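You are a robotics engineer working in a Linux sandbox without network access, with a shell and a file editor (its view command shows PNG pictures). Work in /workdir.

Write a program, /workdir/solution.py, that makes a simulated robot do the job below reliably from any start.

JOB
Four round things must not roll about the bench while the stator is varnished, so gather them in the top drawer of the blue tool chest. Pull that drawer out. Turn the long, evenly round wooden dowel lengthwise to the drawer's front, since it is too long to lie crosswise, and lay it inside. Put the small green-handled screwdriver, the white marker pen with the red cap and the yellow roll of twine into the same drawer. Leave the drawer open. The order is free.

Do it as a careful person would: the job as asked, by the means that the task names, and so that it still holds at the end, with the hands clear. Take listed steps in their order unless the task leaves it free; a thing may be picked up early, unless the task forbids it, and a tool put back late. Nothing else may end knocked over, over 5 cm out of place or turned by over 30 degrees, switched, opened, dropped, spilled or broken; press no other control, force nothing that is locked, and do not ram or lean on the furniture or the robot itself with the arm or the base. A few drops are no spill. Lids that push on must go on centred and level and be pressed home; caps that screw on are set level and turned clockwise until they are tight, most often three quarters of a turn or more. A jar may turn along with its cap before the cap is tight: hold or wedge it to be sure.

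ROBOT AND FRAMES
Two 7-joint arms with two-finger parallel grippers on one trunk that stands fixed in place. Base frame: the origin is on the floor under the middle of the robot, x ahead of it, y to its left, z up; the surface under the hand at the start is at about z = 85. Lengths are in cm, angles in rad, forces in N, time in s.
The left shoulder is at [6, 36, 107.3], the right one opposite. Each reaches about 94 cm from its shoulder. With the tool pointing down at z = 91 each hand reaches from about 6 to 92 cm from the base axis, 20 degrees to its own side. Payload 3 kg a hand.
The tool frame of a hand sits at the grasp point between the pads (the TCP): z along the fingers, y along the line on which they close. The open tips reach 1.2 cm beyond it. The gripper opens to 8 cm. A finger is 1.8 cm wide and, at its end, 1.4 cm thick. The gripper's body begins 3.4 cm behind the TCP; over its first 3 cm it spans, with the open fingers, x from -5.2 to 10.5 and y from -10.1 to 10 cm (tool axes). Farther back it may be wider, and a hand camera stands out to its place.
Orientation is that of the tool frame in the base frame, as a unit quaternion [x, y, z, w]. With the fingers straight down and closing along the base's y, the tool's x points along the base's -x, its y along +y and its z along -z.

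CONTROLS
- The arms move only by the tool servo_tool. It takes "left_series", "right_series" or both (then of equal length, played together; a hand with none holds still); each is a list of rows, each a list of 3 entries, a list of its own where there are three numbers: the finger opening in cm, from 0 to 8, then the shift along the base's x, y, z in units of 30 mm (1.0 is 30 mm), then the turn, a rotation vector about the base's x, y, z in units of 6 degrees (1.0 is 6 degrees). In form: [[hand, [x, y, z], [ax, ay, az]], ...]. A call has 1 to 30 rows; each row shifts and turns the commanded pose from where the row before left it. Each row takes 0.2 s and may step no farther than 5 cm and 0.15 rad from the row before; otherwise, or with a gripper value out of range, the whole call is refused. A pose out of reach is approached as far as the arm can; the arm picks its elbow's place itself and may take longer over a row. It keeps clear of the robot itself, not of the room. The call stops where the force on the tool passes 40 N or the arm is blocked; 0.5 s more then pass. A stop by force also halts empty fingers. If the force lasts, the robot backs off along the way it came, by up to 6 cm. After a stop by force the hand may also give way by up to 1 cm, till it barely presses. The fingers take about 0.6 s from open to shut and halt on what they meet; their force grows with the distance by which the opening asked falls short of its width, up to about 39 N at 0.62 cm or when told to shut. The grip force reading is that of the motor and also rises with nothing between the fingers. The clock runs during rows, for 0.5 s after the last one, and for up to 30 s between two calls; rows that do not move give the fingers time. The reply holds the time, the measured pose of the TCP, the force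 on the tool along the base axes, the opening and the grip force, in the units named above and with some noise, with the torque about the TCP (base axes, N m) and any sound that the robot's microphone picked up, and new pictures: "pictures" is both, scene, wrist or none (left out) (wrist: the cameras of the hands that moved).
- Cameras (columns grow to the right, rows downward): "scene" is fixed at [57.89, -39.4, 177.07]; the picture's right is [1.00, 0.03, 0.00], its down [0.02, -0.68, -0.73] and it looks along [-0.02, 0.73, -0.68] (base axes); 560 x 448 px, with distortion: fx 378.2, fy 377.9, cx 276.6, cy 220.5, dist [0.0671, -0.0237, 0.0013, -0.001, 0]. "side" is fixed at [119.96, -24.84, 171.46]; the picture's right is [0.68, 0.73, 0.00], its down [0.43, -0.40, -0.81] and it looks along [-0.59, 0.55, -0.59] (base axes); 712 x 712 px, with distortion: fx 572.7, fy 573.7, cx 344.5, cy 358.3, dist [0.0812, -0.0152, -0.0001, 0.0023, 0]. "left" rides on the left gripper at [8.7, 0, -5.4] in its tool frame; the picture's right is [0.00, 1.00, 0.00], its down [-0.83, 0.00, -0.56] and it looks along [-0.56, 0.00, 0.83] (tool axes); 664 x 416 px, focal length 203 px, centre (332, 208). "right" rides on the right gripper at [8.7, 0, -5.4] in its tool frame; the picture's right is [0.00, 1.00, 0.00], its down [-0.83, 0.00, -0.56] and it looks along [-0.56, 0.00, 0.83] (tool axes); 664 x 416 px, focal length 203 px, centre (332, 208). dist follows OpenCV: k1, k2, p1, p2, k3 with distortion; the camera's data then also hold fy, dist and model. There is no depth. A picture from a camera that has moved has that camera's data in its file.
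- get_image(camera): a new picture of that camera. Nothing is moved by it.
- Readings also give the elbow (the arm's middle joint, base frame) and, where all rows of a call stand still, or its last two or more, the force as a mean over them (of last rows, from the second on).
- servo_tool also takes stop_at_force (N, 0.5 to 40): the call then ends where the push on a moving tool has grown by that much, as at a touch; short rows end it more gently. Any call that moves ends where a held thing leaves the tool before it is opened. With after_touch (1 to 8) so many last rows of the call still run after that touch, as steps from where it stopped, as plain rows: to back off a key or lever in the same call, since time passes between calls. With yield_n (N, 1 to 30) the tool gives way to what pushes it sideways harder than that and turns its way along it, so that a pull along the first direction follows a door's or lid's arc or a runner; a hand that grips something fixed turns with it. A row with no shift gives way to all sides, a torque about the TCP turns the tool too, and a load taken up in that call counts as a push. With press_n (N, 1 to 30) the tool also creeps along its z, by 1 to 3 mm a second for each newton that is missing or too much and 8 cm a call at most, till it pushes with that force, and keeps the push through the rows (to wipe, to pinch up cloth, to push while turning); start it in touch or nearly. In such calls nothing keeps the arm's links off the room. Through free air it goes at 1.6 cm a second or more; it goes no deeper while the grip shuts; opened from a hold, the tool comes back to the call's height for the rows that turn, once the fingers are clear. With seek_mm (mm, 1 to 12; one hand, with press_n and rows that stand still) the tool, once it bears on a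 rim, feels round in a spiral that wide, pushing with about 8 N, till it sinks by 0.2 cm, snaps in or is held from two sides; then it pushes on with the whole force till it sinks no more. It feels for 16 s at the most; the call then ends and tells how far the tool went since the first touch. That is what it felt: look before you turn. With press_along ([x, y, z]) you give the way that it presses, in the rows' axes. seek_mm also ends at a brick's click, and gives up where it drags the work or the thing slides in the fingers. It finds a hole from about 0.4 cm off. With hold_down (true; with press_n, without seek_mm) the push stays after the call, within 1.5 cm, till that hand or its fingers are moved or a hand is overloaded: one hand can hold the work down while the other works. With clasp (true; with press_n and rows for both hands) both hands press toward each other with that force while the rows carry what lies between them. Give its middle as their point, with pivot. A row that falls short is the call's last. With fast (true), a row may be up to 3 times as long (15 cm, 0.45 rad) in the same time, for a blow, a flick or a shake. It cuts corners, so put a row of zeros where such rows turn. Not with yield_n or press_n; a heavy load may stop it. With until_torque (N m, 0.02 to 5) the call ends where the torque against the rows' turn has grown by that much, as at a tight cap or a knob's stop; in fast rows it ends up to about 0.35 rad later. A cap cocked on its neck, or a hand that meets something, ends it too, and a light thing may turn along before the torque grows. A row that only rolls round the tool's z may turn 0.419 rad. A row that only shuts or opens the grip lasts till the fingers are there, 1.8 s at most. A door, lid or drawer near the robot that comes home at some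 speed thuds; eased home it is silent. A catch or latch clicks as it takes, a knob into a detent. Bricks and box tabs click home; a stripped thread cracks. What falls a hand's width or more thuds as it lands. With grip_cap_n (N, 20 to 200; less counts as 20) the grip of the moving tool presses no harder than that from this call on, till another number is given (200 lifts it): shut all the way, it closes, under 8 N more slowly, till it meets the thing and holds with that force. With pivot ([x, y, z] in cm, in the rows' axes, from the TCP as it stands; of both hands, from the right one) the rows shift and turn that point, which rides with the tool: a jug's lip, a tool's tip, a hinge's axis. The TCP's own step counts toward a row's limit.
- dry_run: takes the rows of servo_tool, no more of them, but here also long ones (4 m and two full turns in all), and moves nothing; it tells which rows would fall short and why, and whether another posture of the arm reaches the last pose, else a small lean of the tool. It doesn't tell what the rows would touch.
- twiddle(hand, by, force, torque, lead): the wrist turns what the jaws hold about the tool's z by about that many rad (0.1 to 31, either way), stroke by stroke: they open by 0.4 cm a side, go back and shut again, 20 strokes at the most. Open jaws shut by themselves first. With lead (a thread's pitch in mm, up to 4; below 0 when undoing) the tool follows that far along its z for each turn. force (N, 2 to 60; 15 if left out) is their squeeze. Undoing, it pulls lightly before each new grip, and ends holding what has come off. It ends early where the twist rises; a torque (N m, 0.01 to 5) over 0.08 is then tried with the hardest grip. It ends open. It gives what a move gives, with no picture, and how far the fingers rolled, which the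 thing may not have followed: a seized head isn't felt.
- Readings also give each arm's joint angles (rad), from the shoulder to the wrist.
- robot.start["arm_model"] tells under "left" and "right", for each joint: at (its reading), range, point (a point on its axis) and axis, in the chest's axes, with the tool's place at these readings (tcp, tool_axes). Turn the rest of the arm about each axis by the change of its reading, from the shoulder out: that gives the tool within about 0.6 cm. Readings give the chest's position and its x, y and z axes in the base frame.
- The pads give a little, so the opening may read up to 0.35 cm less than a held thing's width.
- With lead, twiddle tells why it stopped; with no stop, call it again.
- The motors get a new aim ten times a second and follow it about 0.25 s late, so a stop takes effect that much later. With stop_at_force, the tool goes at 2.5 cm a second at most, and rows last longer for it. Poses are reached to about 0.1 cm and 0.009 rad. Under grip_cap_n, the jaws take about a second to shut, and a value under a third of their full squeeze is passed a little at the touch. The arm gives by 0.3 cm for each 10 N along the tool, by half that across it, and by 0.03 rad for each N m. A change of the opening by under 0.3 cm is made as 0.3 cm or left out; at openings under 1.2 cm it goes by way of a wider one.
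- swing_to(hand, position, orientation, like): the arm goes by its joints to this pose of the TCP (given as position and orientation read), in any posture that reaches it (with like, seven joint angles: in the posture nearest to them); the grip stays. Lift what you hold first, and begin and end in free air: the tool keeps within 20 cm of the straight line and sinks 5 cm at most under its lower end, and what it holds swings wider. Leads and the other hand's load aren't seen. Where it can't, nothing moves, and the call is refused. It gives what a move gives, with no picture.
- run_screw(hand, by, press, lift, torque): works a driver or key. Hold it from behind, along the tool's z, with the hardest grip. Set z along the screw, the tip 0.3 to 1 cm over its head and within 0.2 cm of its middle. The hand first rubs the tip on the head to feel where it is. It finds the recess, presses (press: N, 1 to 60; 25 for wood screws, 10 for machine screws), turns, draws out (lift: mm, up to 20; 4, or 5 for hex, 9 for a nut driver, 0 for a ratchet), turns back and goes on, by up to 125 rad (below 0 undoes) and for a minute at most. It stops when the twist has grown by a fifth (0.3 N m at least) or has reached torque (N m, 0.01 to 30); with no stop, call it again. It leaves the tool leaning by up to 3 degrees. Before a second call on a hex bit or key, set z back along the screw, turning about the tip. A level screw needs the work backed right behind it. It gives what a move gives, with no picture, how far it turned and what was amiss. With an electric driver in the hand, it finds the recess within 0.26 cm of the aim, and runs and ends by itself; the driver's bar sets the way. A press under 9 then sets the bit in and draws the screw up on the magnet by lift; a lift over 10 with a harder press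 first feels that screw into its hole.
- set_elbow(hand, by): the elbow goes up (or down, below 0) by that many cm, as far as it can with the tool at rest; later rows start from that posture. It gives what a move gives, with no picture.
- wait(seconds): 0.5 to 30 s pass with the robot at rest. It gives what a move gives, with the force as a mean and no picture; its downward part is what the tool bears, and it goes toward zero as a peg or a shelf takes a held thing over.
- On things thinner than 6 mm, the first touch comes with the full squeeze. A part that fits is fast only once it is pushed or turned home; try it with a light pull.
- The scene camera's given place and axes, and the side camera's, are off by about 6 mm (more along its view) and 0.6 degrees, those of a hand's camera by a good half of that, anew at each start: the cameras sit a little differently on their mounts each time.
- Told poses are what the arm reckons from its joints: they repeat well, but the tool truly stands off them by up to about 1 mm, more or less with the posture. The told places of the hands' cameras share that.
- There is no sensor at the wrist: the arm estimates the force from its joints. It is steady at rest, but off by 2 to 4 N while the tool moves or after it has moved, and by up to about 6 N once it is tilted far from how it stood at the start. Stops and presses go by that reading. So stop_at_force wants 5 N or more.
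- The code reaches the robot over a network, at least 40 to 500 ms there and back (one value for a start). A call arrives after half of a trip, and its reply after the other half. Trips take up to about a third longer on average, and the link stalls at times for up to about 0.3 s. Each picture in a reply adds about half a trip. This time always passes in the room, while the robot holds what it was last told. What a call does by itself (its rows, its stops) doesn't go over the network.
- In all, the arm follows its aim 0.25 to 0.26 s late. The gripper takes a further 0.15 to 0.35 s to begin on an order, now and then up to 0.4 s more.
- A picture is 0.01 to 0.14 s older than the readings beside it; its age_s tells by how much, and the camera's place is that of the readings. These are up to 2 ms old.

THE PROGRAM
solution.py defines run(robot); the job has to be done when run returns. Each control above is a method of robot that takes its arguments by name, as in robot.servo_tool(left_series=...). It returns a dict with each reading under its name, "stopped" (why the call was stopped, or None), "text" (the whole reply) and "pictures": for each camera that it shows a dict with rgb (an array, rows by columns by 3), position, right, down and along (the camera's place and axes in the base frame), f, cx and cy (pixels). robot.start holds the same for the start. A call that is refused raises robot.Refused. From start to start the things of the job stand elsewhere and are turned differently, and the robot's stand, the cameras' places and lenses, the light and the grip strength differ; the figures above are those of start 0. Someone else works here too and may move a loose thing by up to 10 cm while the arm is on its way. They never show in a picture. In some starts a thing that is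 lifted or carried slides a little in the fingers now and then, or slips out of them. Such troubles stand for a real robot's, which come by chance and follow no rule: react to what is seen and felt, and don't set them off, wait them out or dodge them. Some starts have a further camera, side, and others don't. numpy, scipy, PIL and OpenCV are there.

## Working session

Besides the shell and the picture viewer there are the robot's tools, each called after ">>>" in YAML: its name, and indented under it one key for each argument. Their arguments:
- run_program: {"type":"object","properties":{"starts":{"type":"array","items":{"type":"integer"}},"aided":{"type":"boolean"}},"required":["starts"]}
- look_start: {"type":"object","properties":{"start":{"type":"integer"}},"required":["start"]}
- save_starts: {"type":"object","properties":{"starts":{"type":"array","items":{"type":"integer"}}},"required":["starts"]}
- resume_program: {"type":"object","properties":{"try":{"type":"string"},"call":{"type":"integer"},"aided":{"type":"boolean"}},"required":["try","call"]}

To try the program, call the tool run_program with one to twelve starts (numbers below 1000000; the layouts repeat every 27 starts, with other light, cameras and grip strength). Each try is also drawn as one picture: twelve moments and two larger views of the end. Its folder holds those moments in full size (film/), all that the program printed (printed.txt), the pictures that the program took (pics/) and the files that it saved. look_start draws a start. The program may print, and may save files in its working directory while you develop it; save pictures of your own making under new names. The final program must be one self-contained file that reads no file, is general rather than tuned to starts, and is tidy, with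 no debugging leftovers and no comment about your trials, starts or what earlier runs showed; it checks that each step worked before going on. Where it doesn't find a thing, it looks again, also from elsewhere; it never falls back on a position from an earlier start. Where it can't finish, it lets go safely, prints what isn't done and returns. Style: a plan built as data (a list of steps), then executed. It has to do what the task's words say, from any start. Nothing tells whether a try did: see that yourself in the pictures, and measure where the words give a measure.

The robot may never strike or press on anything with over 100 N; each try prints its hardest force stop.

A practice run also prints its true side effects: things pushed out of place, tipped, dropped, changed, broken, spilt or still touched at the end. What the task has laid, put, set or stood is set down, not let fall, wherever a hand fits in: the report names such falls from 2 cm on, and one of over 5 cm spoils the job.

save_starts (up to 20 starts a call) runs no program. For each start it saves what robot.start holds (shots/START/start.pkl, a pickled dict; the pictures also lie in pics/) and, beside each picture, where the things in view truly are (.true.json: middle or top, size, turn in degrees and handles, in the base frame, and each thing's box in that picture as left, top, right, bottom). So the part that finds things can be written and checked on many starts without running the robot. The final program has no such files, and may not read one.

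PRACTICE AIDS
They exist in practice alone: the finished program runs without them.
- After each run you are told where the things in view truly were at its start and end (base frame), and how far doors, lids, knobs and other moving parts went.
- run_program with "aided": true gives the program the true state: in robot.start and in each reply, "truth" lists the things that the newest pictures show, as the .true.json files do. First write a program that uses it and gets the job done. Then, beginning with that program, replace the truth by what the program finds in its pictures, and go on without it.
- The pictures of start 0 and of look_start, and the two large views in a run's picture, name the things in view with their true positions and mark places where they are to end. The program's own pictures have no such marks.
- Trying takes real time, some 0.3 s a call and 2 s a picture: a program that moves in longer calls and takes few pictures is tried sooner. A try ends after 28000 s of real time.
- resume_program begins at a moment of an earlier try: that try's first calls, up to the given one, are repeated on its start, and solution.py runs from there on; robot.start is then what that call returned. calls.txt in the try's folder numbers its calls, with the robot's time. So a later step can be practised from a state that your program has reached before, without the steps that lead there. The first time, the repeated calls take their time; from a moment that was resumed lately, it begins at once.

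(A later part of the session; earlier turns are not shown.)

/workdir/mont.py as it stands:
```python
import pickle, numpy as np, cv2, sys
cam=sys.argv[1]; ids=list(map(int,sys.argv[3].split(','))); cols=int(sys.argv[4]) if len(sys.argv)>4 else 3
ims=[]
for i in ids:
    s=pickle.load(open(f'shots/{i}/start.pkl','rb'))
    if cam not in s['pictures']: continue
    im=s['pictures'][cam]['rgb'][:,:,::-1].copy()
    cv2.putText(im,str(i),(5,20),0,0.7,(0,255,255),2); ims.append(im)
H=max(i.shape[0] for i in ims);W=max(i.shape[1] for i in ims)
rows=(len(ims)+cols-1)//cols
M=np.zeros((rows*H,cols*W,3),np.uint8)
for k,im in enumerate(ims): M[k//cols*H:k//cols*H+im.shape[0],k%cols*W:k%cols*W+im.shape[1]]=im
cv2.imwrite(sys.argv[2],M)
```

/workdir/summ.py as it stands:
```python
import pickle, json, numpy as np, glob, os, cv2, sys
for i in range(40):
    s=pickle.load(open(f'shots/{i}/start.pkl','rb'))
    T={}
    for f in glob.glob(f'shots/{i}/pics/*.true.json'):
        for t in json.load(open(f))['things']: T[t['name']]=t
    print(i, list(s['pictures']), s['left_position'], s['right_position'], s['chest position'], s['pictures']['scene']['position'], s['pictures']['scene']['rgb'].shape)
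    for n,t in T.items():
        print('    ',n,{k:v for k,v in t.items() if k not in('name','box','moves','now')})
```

View /workdir/view/m0.png

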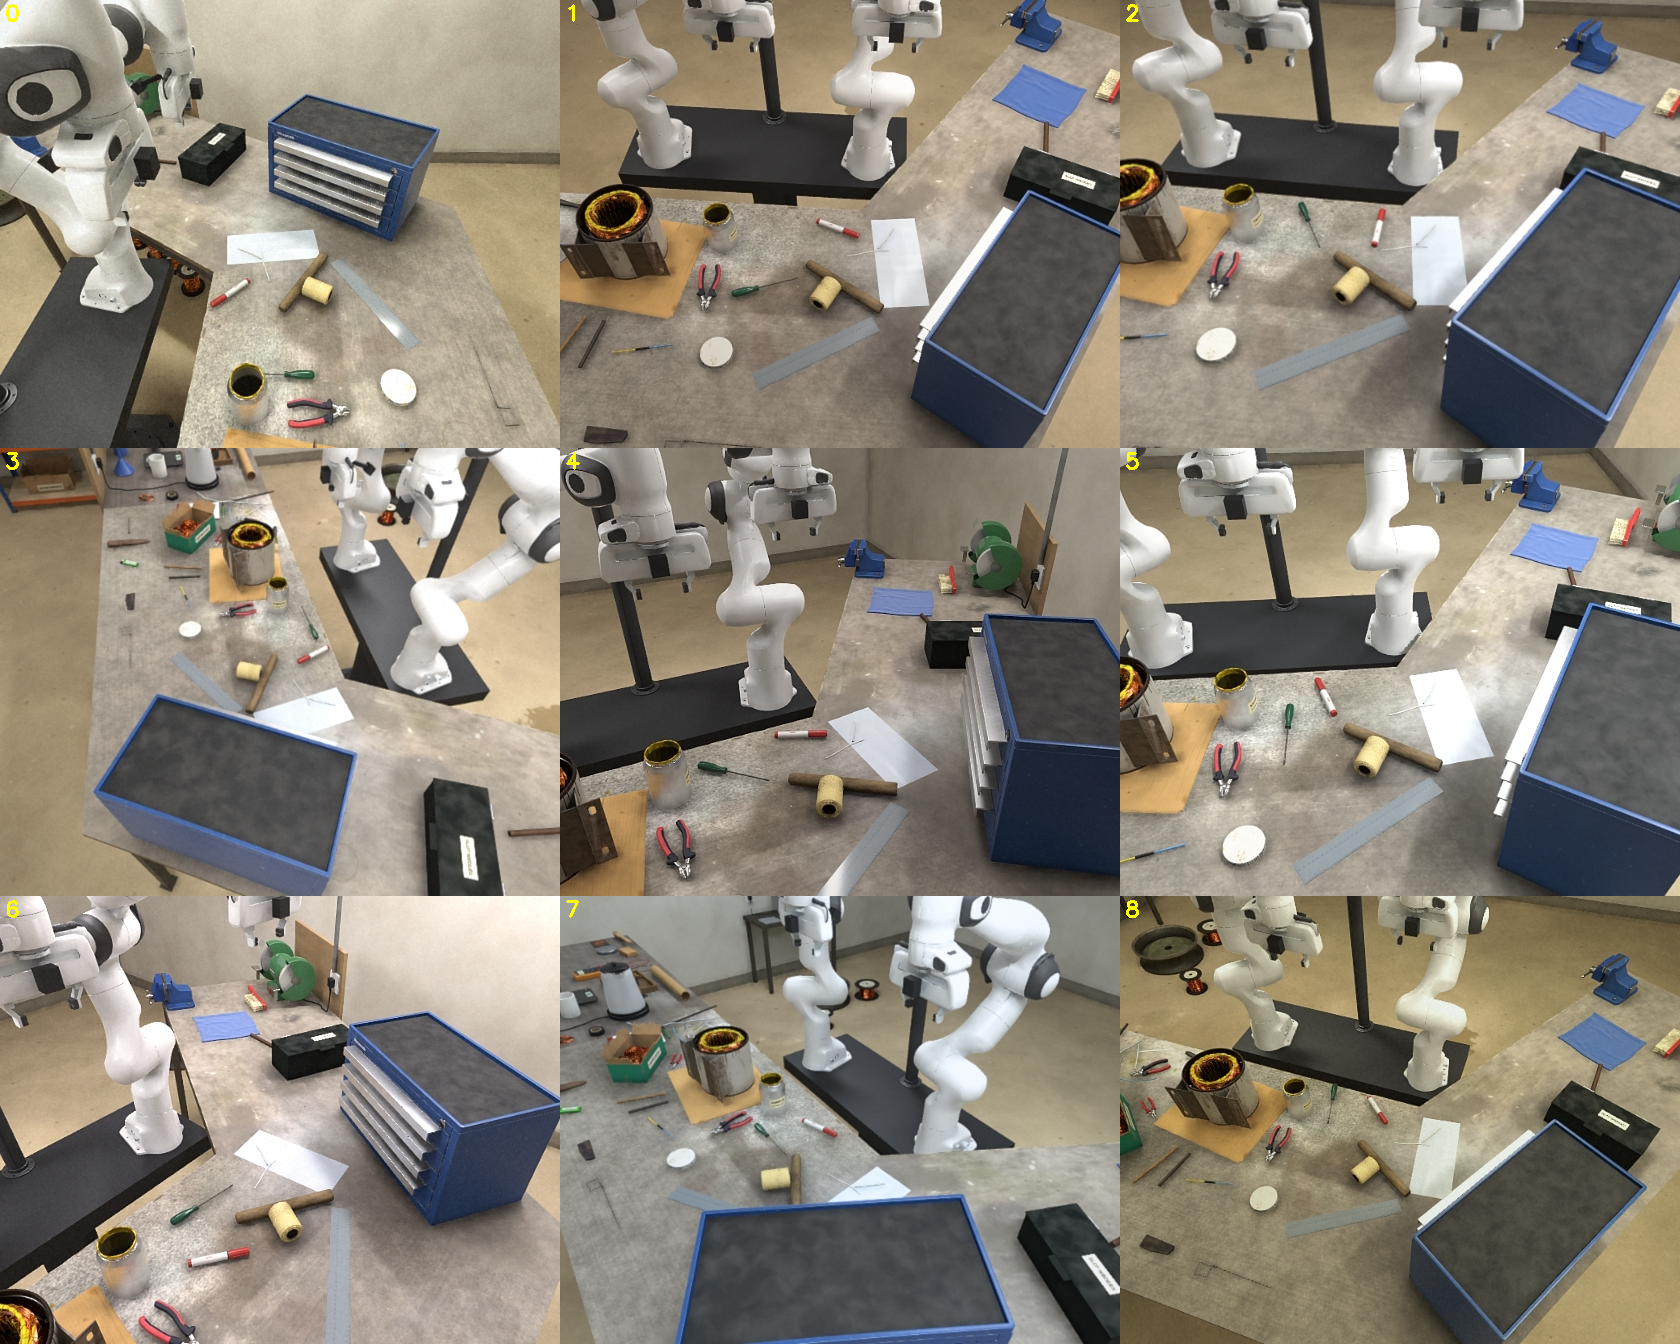

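View /workdir/view/m2.png

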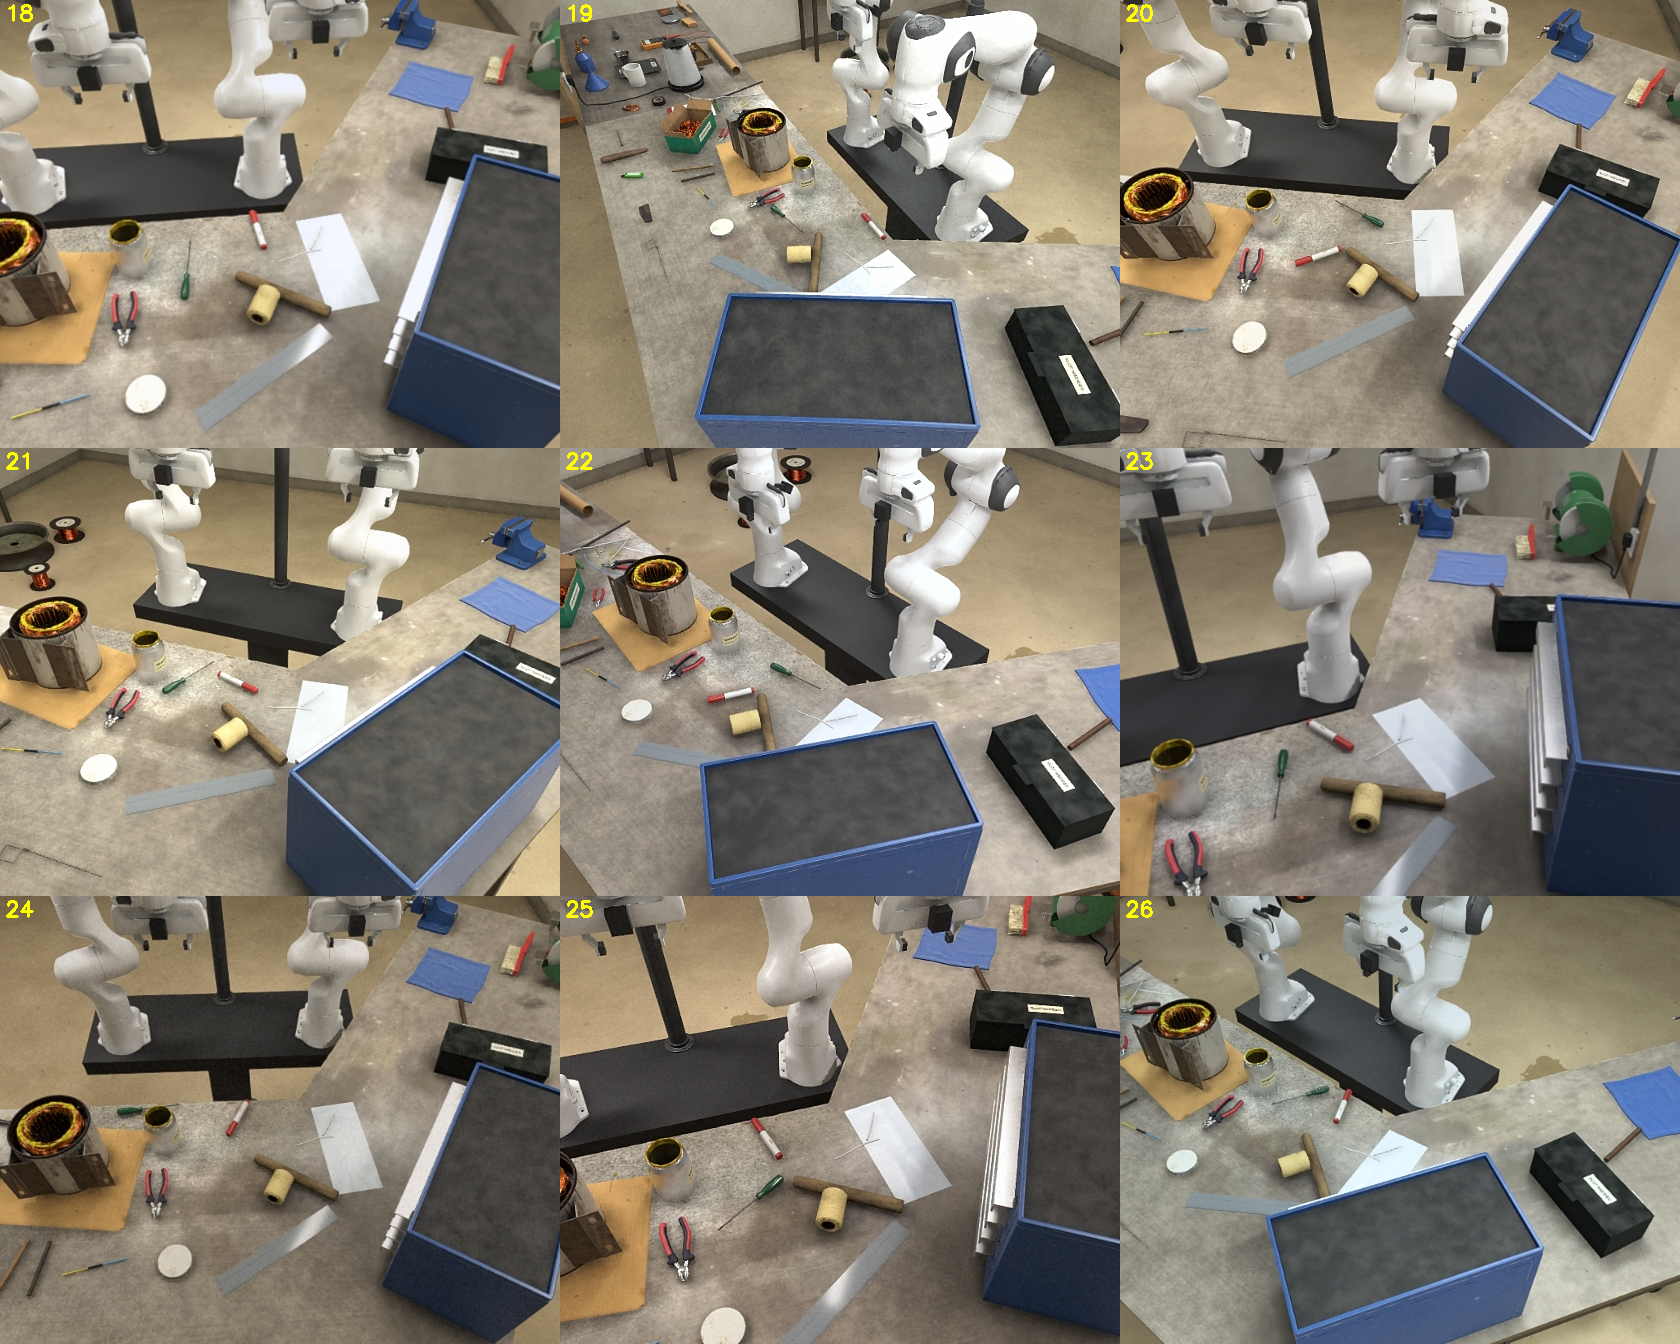

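```bash
cd /workdir; python3 summ.py > summ.txt; grep -A6 -E "^(27|28|29|30|36|37|38|39) " summ.txt | cut -c1-150 | grep -E "^[0-9]|screw|marker|drawer" | head -40; python3 mont.py right view/m0.png 1,3,7,13,21,24 2; python3 - <<'E'
import pickle,cv2
s=pickle.load(open('shots/0/start.pkl','rb'))
a=cv2.resize(s['pictures']['side']['rgb'][230:530,420:712,::-1],None,fx=3,fy=3,interpolation=cv2.INTER_CUBIC)
s=pickle.load(open('shots/0/start.pkl','rb'))
b=cv2.resize(s['pictures']['scene']['rgb'][80:260,255:445,::-1],None,fx=5,fy=5,interpolation=cv2.INTER_CUBIC)
import numpy as np
cv2.imwrite('view/a.png',np.hstack([a,b]))
E
```

```text
27 ['scene', 'right', 'left', 'side'] [36.48, 44.14, 136.94] [33.22, 4.82, 137.61] [0.01, 0.0, 107.29] [113.33 108.43 177.24] (448, 560, 3)
     top tool chest drawer {'centre': [74.9, 68.2, 108.0], 'handles': [[69.9, 60.0, 109.2]], 'axis': [-0.52, -0.86, 0.0], 'shut_open': [0.0, 17.5]}
     small screwdriver {'centre': [55.9, 2.7, 86.1], 'size': [18.3, 2.1, 2.1], 'yaw': -179.0, 'tilt': 0, 'foot_top_z': [85.0, 87.1]}
     marker pen {'centre': [41.4, 26.7, 85.9], 'size': [13.5, 2.0, 1.8], 'yaw': -136.0, 'tilt': 0, 'foot_top_z': [85.0, 86.8]}
28 ['scene', 'right', 'left', 'side'] [36.58, 39.1, 140.45] [33.33, 4.29, 135.53] [-0.0, 0.01, 107.3] [113.11  89.49 189.5 ] (448, 560, 3)
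     top tool chest drawer {'centre': [74.8, 68.2, 108.0], 'handles': [[69.9, 60.0, 109.2]], 'axis': [-0.52, -0.86, 0.0], 'shut_open': [0.0, 17.5]}
     small screwdriver {'centre': [64.8, 10.3, 86.1], 'size': [18.3, 2.1, 2.1], 'yaw': 111.0, 'tilt': 0, 'foot_top_z': [85.0, 87.1]}
     marker pen {'centre': [43.5, 28.4, 85.9], 'size': [13.5, 2.0, 1.8], 'yaw': 69.0, 'tilt': 0, 'foot_top_z': [85.0, 86.8]}
29 ['scene', 'right', 'left', 'side'] [41.89, 48.67, 138.29] [40.29, 7.9, 130.05] [0.0, -0.01, 107.32] [102.39 122.14 176.08] (448, 560, 3)
     top tool chest drawer {'centre': [74.8, 68.2, 108.0], 'handles': [[69.9, 60.0, 109.2]], 'axis': [-0.52, -0.86, 0.0], 'shut_open': [0.0, 17.5]}
     small screwdriver {'centre': [46.7, 11.7, 86.1], 'size': [18.3, 2.1, 2.1], 'yaw': 30.0, 'tilt': 0, 'foot_top_z': [85.0, 87.1]}
     marker pen {'centre': [45.0, 30.1, 85.9], 'size': [13.5, 2.0, 1.8], 'yaw': 180.0, 'tilt': 0, 'foot_top_z': [85.0, 86.8]}
30 ['scene', 'right', 'left', 'side'] [39.33, 50.15, 134.6] [33.46, 2.49, 137.69] [0.0, -0.01, 107.31] [152.21  34.47 167.43] (448, 560, 3)
     top tool chest drawer {'centre': [74.9, 73.2, 108.0], 'handles': [[69.9, 65.0, 109.2]], 'axis': [-0.52, -0.86, 0.0], 'shut_open': [0.0, 17.5]}
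     small screwdriver {'centre': [40.0, 11.5, 86.1], 'size': [18.3, 2.1, 2.1], 'yaw': -87.0, 'tilt': 0, 'foot_top_z': [85.0, 87.1]}
     marker pen {'centre': [42.8, 27.6, 85.9], 'size': [13.5, 2.0, 1.8], 'yaw': 20.0, 'tilt': 0, 'foot_top_z': [85.0, 86.8]}
31 ['scene', 'right', 'left', 'side'] [38.92, 45.57, 132.93] [40.38, 7.62, 130.06] [0.0, -0.0, 107.29] [133.53  -4.11 228.32] (448, 560, 3)
36 ['scene', 'right', 'left', 'side'] [39.78, 49.43, 132.05] [40.76, 4.56, 133.24] [0.01, 0.01, 107.31] [144.63  17.65 167.71] (448, 560, 3)
     top tool chest drawer {'centre': [74.8, 68.2, 108.0], 'handles': [[69.9, 60.0, 109.2]], 'axis': [-0.52, -0.86, 0.0], 'shut_open': [0.0, 17.5]}
     small screwdriver {'centre': [58.7, 10.7, 86.1], 'size': [18.3, 2.1, 2.1], 'yaw': -133.0, 'tilt': 0, 'foot_top_z': [85.0, 87.1]}
     marker pen {'centre': [40.5, 24.8, 85.9], 'size': [13.5, 2.0, 1.8], 'yaw': -146.0, 'tilt': 0, 'foot_top_z': [85.0, 86.8]}
37 ['scene', 'right', 'left', 'side'] [44.29, 49.74, 141.09] [33.5, 1.99, 136.96] [0.01, -0.01, 107.3] [ 93.1  110.81 187.04] (448, 560, 3)
     top tool chest drawer {'centre': [79.9, 63.2, 108.0], 'handles': [[74.9, 55.0, 109.2]], 'axis': [-0.52, -0.86, 0.0], 'shut_open': [0.0, 17.5]}
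     small screwdriver {'centre': [61.2, 4.1, 86.1], 'size': [18.3, 2.1, 2.1], 'yaw': -151.0, 'tilt': 0, 'foot_top_z': [85.0, 87.1]}
     marker pen {'centre': [44.4, 18.0, 85.9], 'size': [13.5, 2.0, 1.8], 'yaw': 134.0, 'tilt': 0, 'foot_top_z': [85.0, 86.8]}
38 ['scene', 'right', 'left', 'side'] [33.59, 44.62, 138.94] [48.4, 2.77, 130.03] [-0.0, 0.0, 107.3] [ 99.68  93.35 196.61] (448, 560, 3)
     top tool chest drawer {'centre': [74.9, 68.2, 108.0], 'handles': [[69.9, 60.0, 109.2]], 'axis': [-0.52, -0.86, 0.0], 'shut_open': [0.0, 17.5]}
     small screwdriver {'centre': [64.4, 10.7, 86.1], 'size': [18.3, 2.1, 2.1], 'yaw': 58.0, 'tilt': 0, 'foot_top_z': [85.0, 87.1]}
     marker pen {'centre': [43.0, 21.7, 85.9], 'size': [13.5, 2.0, 1.8], 'yaw': -168.0, 'tilt': 0, 'foot_top_z': [85.0, 86.8]}
39 ['scene', 'right', 'left', 'side'] [32.39, 49.85, 132.08] [33.06, 5.89, 133.79] [-0.01, 0.0, 107.29] [132.11  14.32 181.78] (448, 560, 3)
     top tool chest drawer {'centre': [69.9, 68.2, 108.0], 'handles': [[64.9, 60.0, 109.2]], 'axis': [-0.52, -0.86, 0.0], 'shut_open': [0.0, 17.5]}
     small screwdriver {'centre': [53.6, 6.2, 86.1], 'size': [18.3, 2.1, 2.1], 'yaw': -180.0, 'tilt': 0, 'foot_top_z': [85.0, 87.1]}
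     marker pen {'centre': [36.6, 26.7, 85.9], 'size': [13.5, 2.0, 1.8], 'yaw': 139.0, 'tilt': 0, 'foot_top_z': [85.0, 86.8]}
```

View /workdir/view/m0.png

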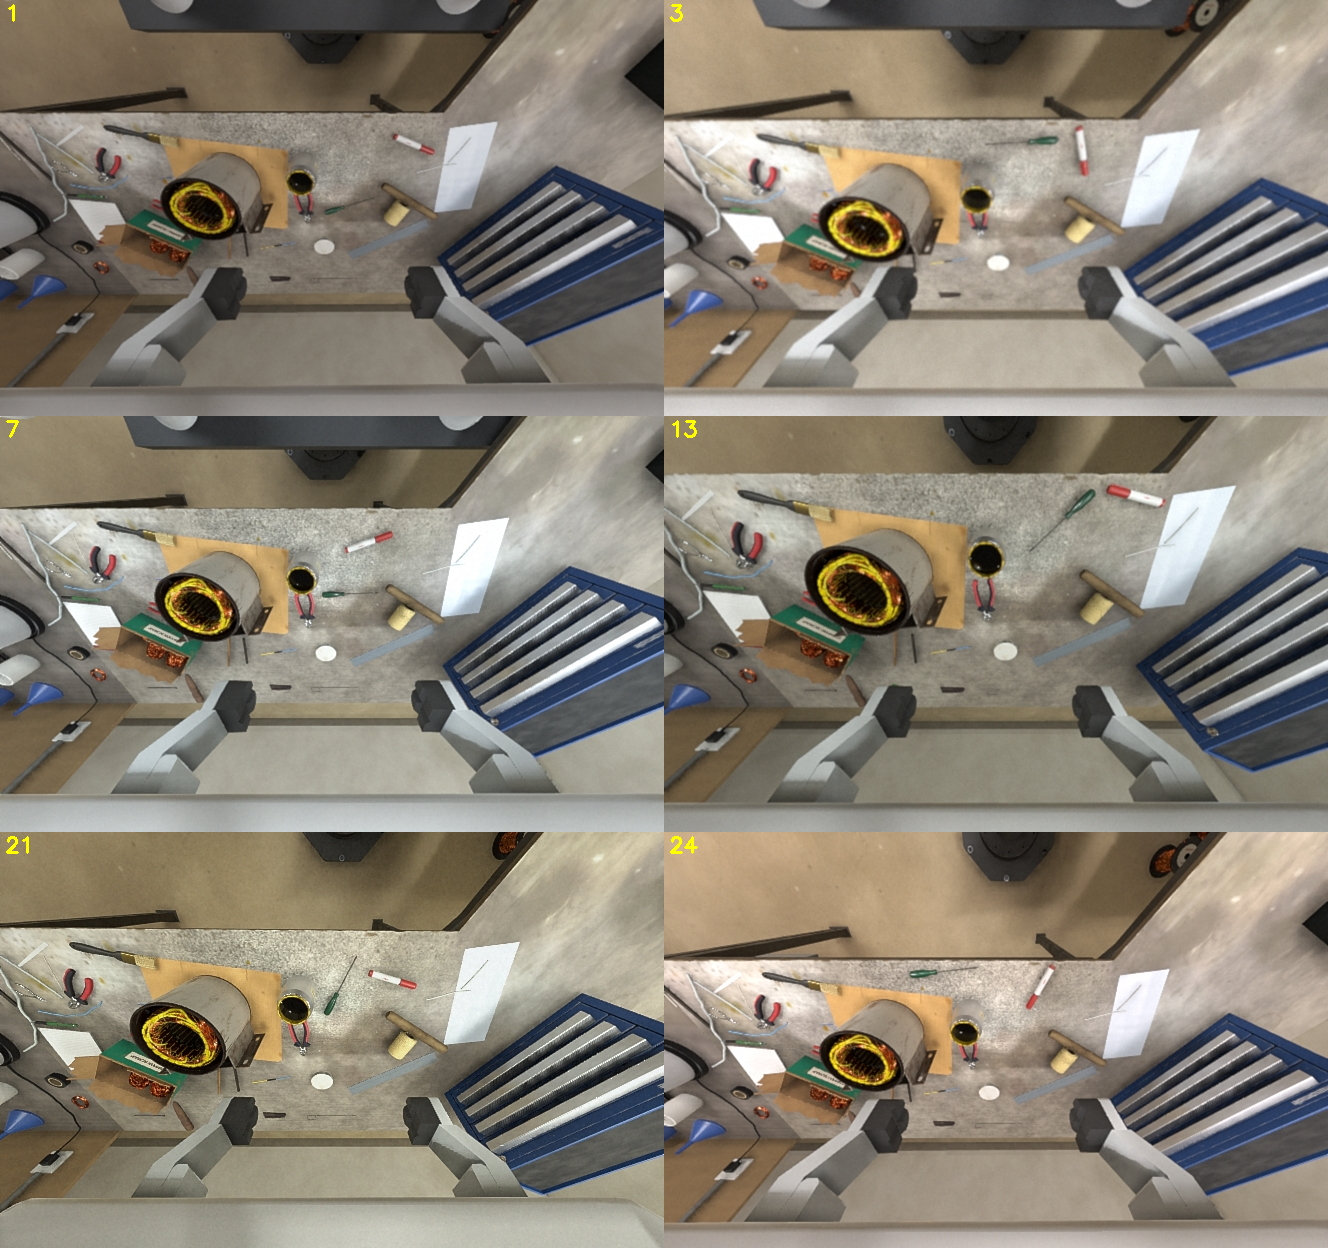

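View /workdir/view/a.png

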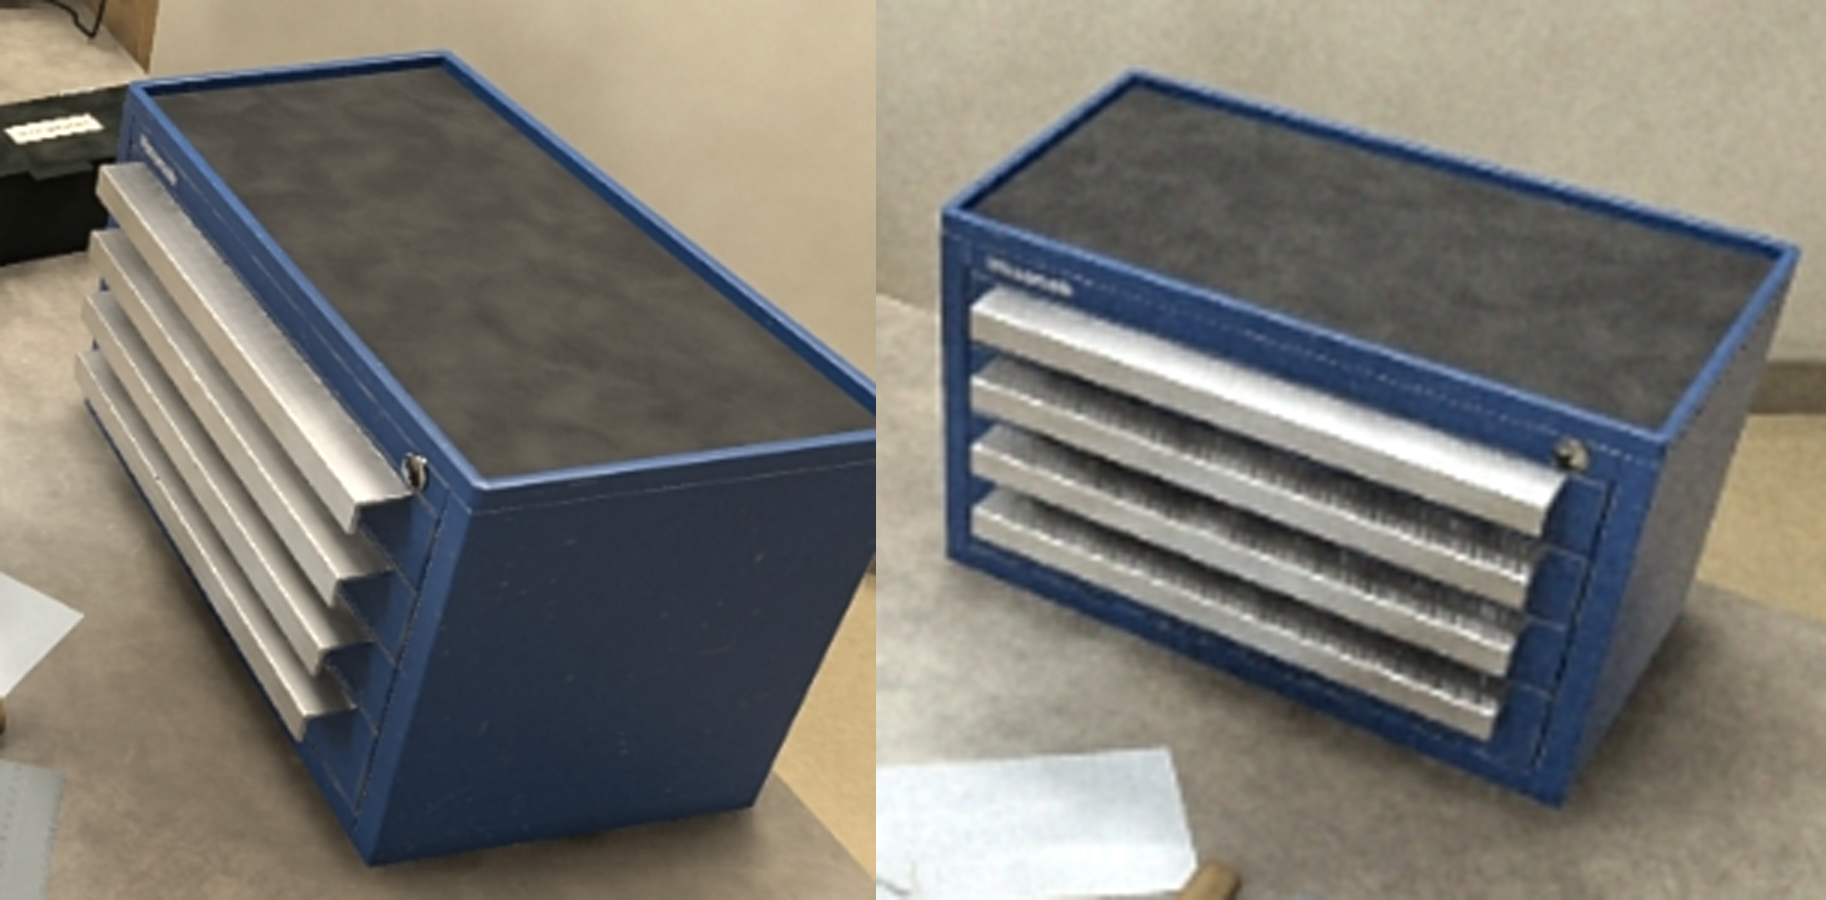

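```bash
mkdir -p /workdir/dev; cd /workdir/dev; cat > base.py <<'E'
import numpy as np, cv2
from scipy.spatial.transform import Rotation as Rot

def unit(v):
    v=np.asarray(v,float); return v/np.linalg.norm(v)
def frame(z,x):
    z=unit(z); x=np.asarray(x,float); x=unit(x-z*(x@z)); return np.column_stack([x,np.cross(z,x),z])
def rot(axis,a): return Rot.from_rotvec(unit(axis)*a).as_matrix()
class Kin:
    def __init__(s,start,hand):
        m=start['arm_model'][hand]
        C=np.array(start['chest axes'],float).T; c=np.array(start['chest position'],float)
        s.q0=np.array(m['at']); s.lim=np.array(m['range'])
        s.P=np.array(m['point'])@C.T+c; s.A=np.array([unit(C@a) for a in np.array(m['axis'])])
        s.t=C@np.array(m['tcp'])+c; s.R=C@np.array(m['tool_axes']).T
    def fk(s,q):
        R=np.eye(3); t=np.zeros(3); P=[];A=[]
        for i in range(7):
            P.append(R@s.P[i]+t); A.append(R@s.A[i])
            Ri=cv2.Rodrigues(s.A[i]*(q[i]-s.q0[i]))[0]
            t=t+R@(s.P[i]-Ri@s.P[i]); R=R@Ri
        return R@s.t+t,R@s.R,np.array(P),np.array(A)
    def ik(s,p,R,q,it=80):
        q=np.array(q,float)
        for _ in range(it):
            t,Rt,P,A=s.fk(q)
            e=np.r_[(p-t)/30,cv2.Rodrigues(R@Rt.T)[0].ravel()]
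            if np.linalg.norm(e)<1e-3: return q
            J=np.vstack([np.cross(A,t-P).T/30,A.T])
            d=J.T@np.linalg.solve(J@J.T+0.003*np.eye(6),e)
            q=np.clip(q+d*min(1,0.4/np.abs(d).max()),s.lim[:,0]+.03,s.lim[:,1]-.03)
        return None
E
cat > t1.py <<'E'
from base import *
import pickle
np.set_printoptions(precision=2,suppress=True,linewidth=150)
s=pickle.load(open('../shots/0/start.pkl','rb'))
k=Kin(s,'left'); print(k.fk(k.q0)[:2])
rng=np.random.default_rng(0)
ax=unit([-.52,-.86,0])
for h in [(69.9,60,109.2),(64.9,65,109.2),(79.9,50,109.2)]:
  for sg in (1,-1):
    R=frame(-ax,sg*np.array([ax[1],-ax[0],0]))
    print(h,'x',R[:,0],'y',R[:,1])
    q=k.ik(np.array(h),R,k.q0,200)
    print('  ',q, None if q is None else k.fk(q)[2][3])
    if q is not None:
        q2=k.ik(np.array(h)+23*ax,R,q); print('  ',q2, None if q2 is None else k.fk(q2)[2][3])
E
python3 t1.py
```

```text
(array([ 31.69,  45.28, 133.2 ]), array([[-1., -0.,  0.],
       [-0.,  1.,  0.],
       [-0.,  0., -1.]]))
(69.9, 60, 109.2) x [-0.86  0.52  0.  ] y [0. 0. 1.]
   [-0.37  0.24  0.2   2.08 -2.14  1.09  0.87] [ 20.98  40.12 136.03]
   [-0.14 -0.06  0.41  2.48 -1.76  1.37  0.87] [ 11.9   33.49 139.33]
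(69.9, 60, 109.2) x [ 0.86 -0.52 -0.  ] y [-0.  0. -1.]
   [ 0.78  1.14 -1.11  1.83  1.56 -0.55  1.27] [ 32.61  19.98 117.34]
   None None
(64.9, 65, 109.2) x [-0.86  0.52  0.  ] y [0. 0. 1.]
   [-0.41  0.15  0.11  2.2  -2.25  1.01  0.97] [ 18.06  40.31 137.35]
   [-0.18 -0.24  0.34  2.66 -1.83  1.26  0.92] [  6.5   33.32 139.85]
(64.9, 65, 109.2) x [ 0.86 -0.52 -0.  ] y [-0.  0. -1.]
   [ 0.81  1.12 -1.21  2.15  1.02 -0.55  1.85] [ 32.05  19.73 118.37]
   [ 1.51  1.13 -1.29  2.41  1.89 -0.55  1.2 ] [ 15.58   6.98 118.78]
(79.9, 50, 109.2) x [-0.86  0.52  0.  ] y [0. 0. 1.]
   [-0.19  0.49  0.24  1.74 -1.99  1.22  0.7 ] [ 27.88  38.31 131.44]
   [ 0.04  0.29  0.41  2.06 -1.73  1.57  0.75] [ 22.22  32.13 135.38]
(79.9, 50, 109.2) x [ 0.86 -0.52 -0.  ] y [-0.  0. -1.]
   None None
```

```bash
cd /workdir/dev; cat > mv.py <<'E'
np.set_printoptions(precision=2,suppress=True,linewidth=170)
UP=np.array([0,0,1.])
class Arm:
    def __init__(s,robot,hand):
        s.r=robot; s.h=hand; s.k=Kin(robot.start,hand); s.upd(robot.start); s.gap=min(8,s.last[hand+'_finger_gap'])
    def upd(s,o):
        s.last=o; h=s.h
        s.p=np.array(o[h+'_position']); s.R=Rot.from_quat(o[h+'_orientation']).as_matrix(); s.q=np.array(o[h+'_joint angles']); s.F=np.array(o[h+'_contact_force'])
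        return o
    def say(s,tag):
        o=s.last;h=s.h
        print(tag,'t',o['time_s'],'p',s.p,'z',s.R[:,2],'F',s.F,'gap',o[h+'_finger_gap'],o[h+'_grip_force'],'q',s.q,'stop',o['stopped'])
    def move(s,p=None,R=None,gap=None,step=3,still=0,**kw):
        p=s.p if p is None else np.array(p,float); R=s.R if R is None else R
        if gap is not None: s.gap=gap
        d=p-s.p; rv=Rot.from_matrix(R@s.R.T).as_rotvec()
        n=int(max(1,np.ceil(np.linalg.norm(d)/step),np.ceil(np.linalg.norm(rv)/0.14)))
        rows=[[float(s.gap),(d/n/3).tolist(),(np.degrees(rv)/n/6).tolist()]]*n+[[float(s.gap),[0,0,0],[0,0,0]]]*still
        while rows:
            o=s.upd(s.r.servo_tool(**{s.h+'_series':rows[:30]},**kw)); rows=rows[30:]
            if o['stopped']: break
        return o
    def swing(s,p,R,like=None):
        kw={} if like is None else {'like':[float(v) for v in like]}
        return s.upd(s.r.swing_to(hand=s.h,position=[float(v) for v in p],orientation=Rot.from_matrix(R).as_quat().tolist(),**kw))
    def look(s):
        return s.r.get_image(camera=s.h)
def down(xdir): return frame([0,0,-1],xdir)
E
cat > ex1.py <<'E'
def run(robot):
    L=Arm(robot,'left'); Rr=Arm(robot,'right')
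    T={t['name']:t for t in robot.start['truth']['things']} if isinstance(robot.start['truth'],dict) else {t['name']:t for t in robot.start['truth']}
    d=T['top tool chest drawer']; h=np.array(d['handles'][0]); ax=unit(d['axis']); side=np.cross(UP,ax)
    print(h,ax,side)
    Rr.move([30,-40,135]); Rr.say('park')
    R=down(ax)
    L.move(h+ax*12+UP*22,R,pictures='wrist'); L.say('v1'); print(L.last['text'])
    L.move(h+ax*12+UP*22+side*12,R,pictures='wrist'); L.say('v2')
    L.move(h+ax*12+UP*22-side*12,R,pictures='wrist'); L.say('v3')
    L.move(h+ax*14+UP*5,R,pictures='wrist'); L.say('v4')
    L.move(h+ax*14+UP*5+side*18,R,pictures='wrist'); L.say('v5')
    L.move(h+ax*14+UP*8,R); 
    Rh=frame(-ax,-side)
    L.move(h+ax*12,Rh,gap=4.5,pictures='both'); L.say('pre')
    L.move(h+ax*4,Rh,pictures='both'); L.say('pre2')
    L.move(h,Rh,pictures='both',stop_at_force=8); L.say('at')
    L.move(gap=0,still=2,pictures='both'); L.say('shut')
    for i in range(10):
        L.move(L.p+ax*2,step=0.5,stop_at_force=25,still=2); L.say('pull')
        if L.last['stopped']: break
    print(L.last['text'])
    L.move(gap=4.5,still=2,pictures='both'); L.say('open')
    L.move(L.p+ax*5); L.say('back')
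    L.move(h+ax*28+UP*16,R,gap=8); L.say('up')
    L.move(h+ax*12+UP*18,R,pictures='both'); L.say('v6')
    L.move(h+ax*12+UP*18+side*12,R,pictures='wrist'); L.say('v7')
    L.move(h+ax*12+UP*18-side*12,R,pictures='wrist'); L.say('v8')
    L.move(h+ax*2+UP*18,R,pictures='wrist'); L.say('v9')
E
cat base.py mv.py ex1.py > ../solution.py
```

```text
(no output)
```

>>> run_program:
  starts: [0]
  aided: true

```text
start 0: the program ran to its end; ended at 62 s after 28 calls; force stops 1, the hardest at 43 N; side effects: none; picture: runs/003_start0/film.png
truly, at the start (base frame, cm): top tool chest drawer middle [74.8, 68.2, 108.0], slid to 0.0 (shut 0.0, open 17.5); wooden dowel middle [63.2, 31.5, 86.3], turned 58.0 degrees; small screwdriver middle [55.9, 2.7, 86.1], turned -179.0 degrees; marker pen middle [41.4, 26.7, 85.9], turned -136.0 degrees; lacing twine roll middle [66.9, 26.9, 87.7], turned -116.0 degrees
truly, at the end (base frame, cm): top tool chest drawer middle [65.8, 53.3, 108.0], slid to 17.5 (shut 0.0, open 17.5); wooden dowel middle [63.2, 31.5, 86.3], turned 58.0 degrees; top tool chest drawer inside top [68.7, 58.1, 107.0], turned -31.0 degrees; small screwdriver middle [55.9, 2.7, 86.1], turned -179.0 degrees; marker pen middle [41.4, 26.7, 85.9], turned -136.0 degrees; lacing twine roll middle [66.9, 26.9, 87.7], turned -116.0 degrees; second tool chest drawer middle [74.8, 68.2, 102.4], slid to 0.0 (shut 0.0, open 17.5); third tool chest drawer middle [74.8, 68.2, 96.8], slid to 0.0 (shut 0.0, open 17.5); bottom tool chest drawer middle [74.7, 68.0, 90.2], slid to 0.0 (shut 0.0, open 17.5)
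truly, parts that move: top tool chest drawer slides from 0 (shut) to 175 (open) mm: 0 at the start, 0 to 175 on the way, 175 at the end; second tool chest drawer slides from 0 (shut) to 175 (open) mm: 0 at the start, 0 to 0 on the way, 0 at the end; third tool chest drawer slides from 0 (shut) to 175 (open) mm: 0 at the start, 0 to 0 on the way, 0 at the end; bottom tool chest drawer slides from 0 (shut) to 175 (open) mm: 0 at the start, 0 to 0 on the way, 0 at the end
[ 0.06  0.    0.05  2.4  -1.9   1.29  0.88] stop None
pull t 45.2 p [ 60.85  45.03 109.6 ] z [0.52 0.86 0.01] F [11.1  7.6 10.3] gap 2.39 39.3 q [ 0.08 -0.02  0.07  2.42 -1.87  1.32  0.87] stop None
pull t 46.7 p [ 60.85  45.03 109.6 ] z [0.51 0.86 0.01] F [ 3.   2.  -1.3] gap 2.39 39.5 q [ 0.08 -0.01  0.07  2.42 -1.87  1.32  0.87] stop stopped in row 4 (left hand): the force on the tool passed its limit at 43 N (the readings are from after the stop); the commanded pose is now the measured one
time_s: 46.7
left_position: [60.85, 45.03, 109.6]
left_orientation: [0.188, 0.679, 0.684, 0.189]
left_contact_force: [3.0, 2.0, -1.3]
left_ft_torque: [-0.06, -0.19, 0.03]
left_finger_gap: 2.39
left_grip_force: 39.5
left_joint angles: [0.079, -0.014, 0.07, 2.417, -1.873, 1.318, 0.874]
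left_elbow: [13.7, 34.8, 138.99]
right_position: [30.01, -39.92, 135.03]
right_orientation: [0.0, 1.0, 0.0, -0.001]
right_contact_force: [-3.1, -0.7, 1.7]
right_ft_torque: [0.05, -0.33, 0.08]
right_finger_gap: 7.99
right_grip_force: 0.0
right_joint angles: [0.759, -0.963, -0.358, 2.019, -0.326, 2.033, 0.4]
right_elbow: [-7.61, -52.88, 131.69]
left joints allow a turn about the tool's z of: [4.363, -1.047]
chest position: [0.01, 0.01, 107.31]
chest axes: [[1.0, 0.0, -0.0002], [0.0, 1.0, -0.0001], [0.0002, 0.0001, 1.0]]
stops so far: 1, the hardest at 43 N
stopped in row 4 (left hand): the force on the tool passed its limit at 43 N (the readings are from after the stop); the commanded pose is now the measured one
open t 48.7 p [ 60.86  45.03 109.6 ] z [0.51 0.86 0.01] F [-1.   0.5  0.9] gap 4.48 0.0 q [ 0.08 -0.01  0.07  2.42 -1.87  1.32  0.87] stop None
back t 49.9 p [ 58.13  40.66 109.63] z [0.52 0.86 0.01] F [-1.9 -0.9  0.6] gap 4.48 0.0 q [ 0.14 -0.06  0.13  2.48 -1.78  1.39  0.86] stop None
up t 53.6 p [ 55.46  36.04 125.28] z [-0.01  0.   -1.  ] F [-0.4 -0.4 -0.5] gap 7.99 0.0 q [ 0.07 -0.19 -0.06  1.82 -0.01  1.52  1.03] stop None
v6 t 55.5 p [ 63.66  49.7  127.19] z [ 0.  0. -1.] F [-0.2 -0.2 -0.2] gap 7.99 0.0 q [-0.06  0.14 -0.2   1.37  0.03  1.63  0.77] stop None
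v7 t 57.5 p [ 74.01  43.43 127.1 ] z [ 0.  0. -1.] F [-0.5  0.  -0.9] gap 7.99 0.1 q [-0.07  0.73 -0.13  0.45  0.09  1.96  0.9 ] stop None
v8 t 60.2 p [ 53.31  55.99 127.24] z [ 0.  0. -1.] F [-0.4 -1.2 -0.9] gap 7.99 0.1 q [-0.2  -0.13 -0.18  1.7  -0.02  1.57  0.65] stop None
v9 t 62.2 p [ 68.93  58.28 127.26] z [-0.01 -0.   -1.  ] F [-1.  -1.7 -1.1] gap 7.99 0.0 q [-0.24  0.52 -0.18  0.81  0.09  1.82  0.66] stop None
```

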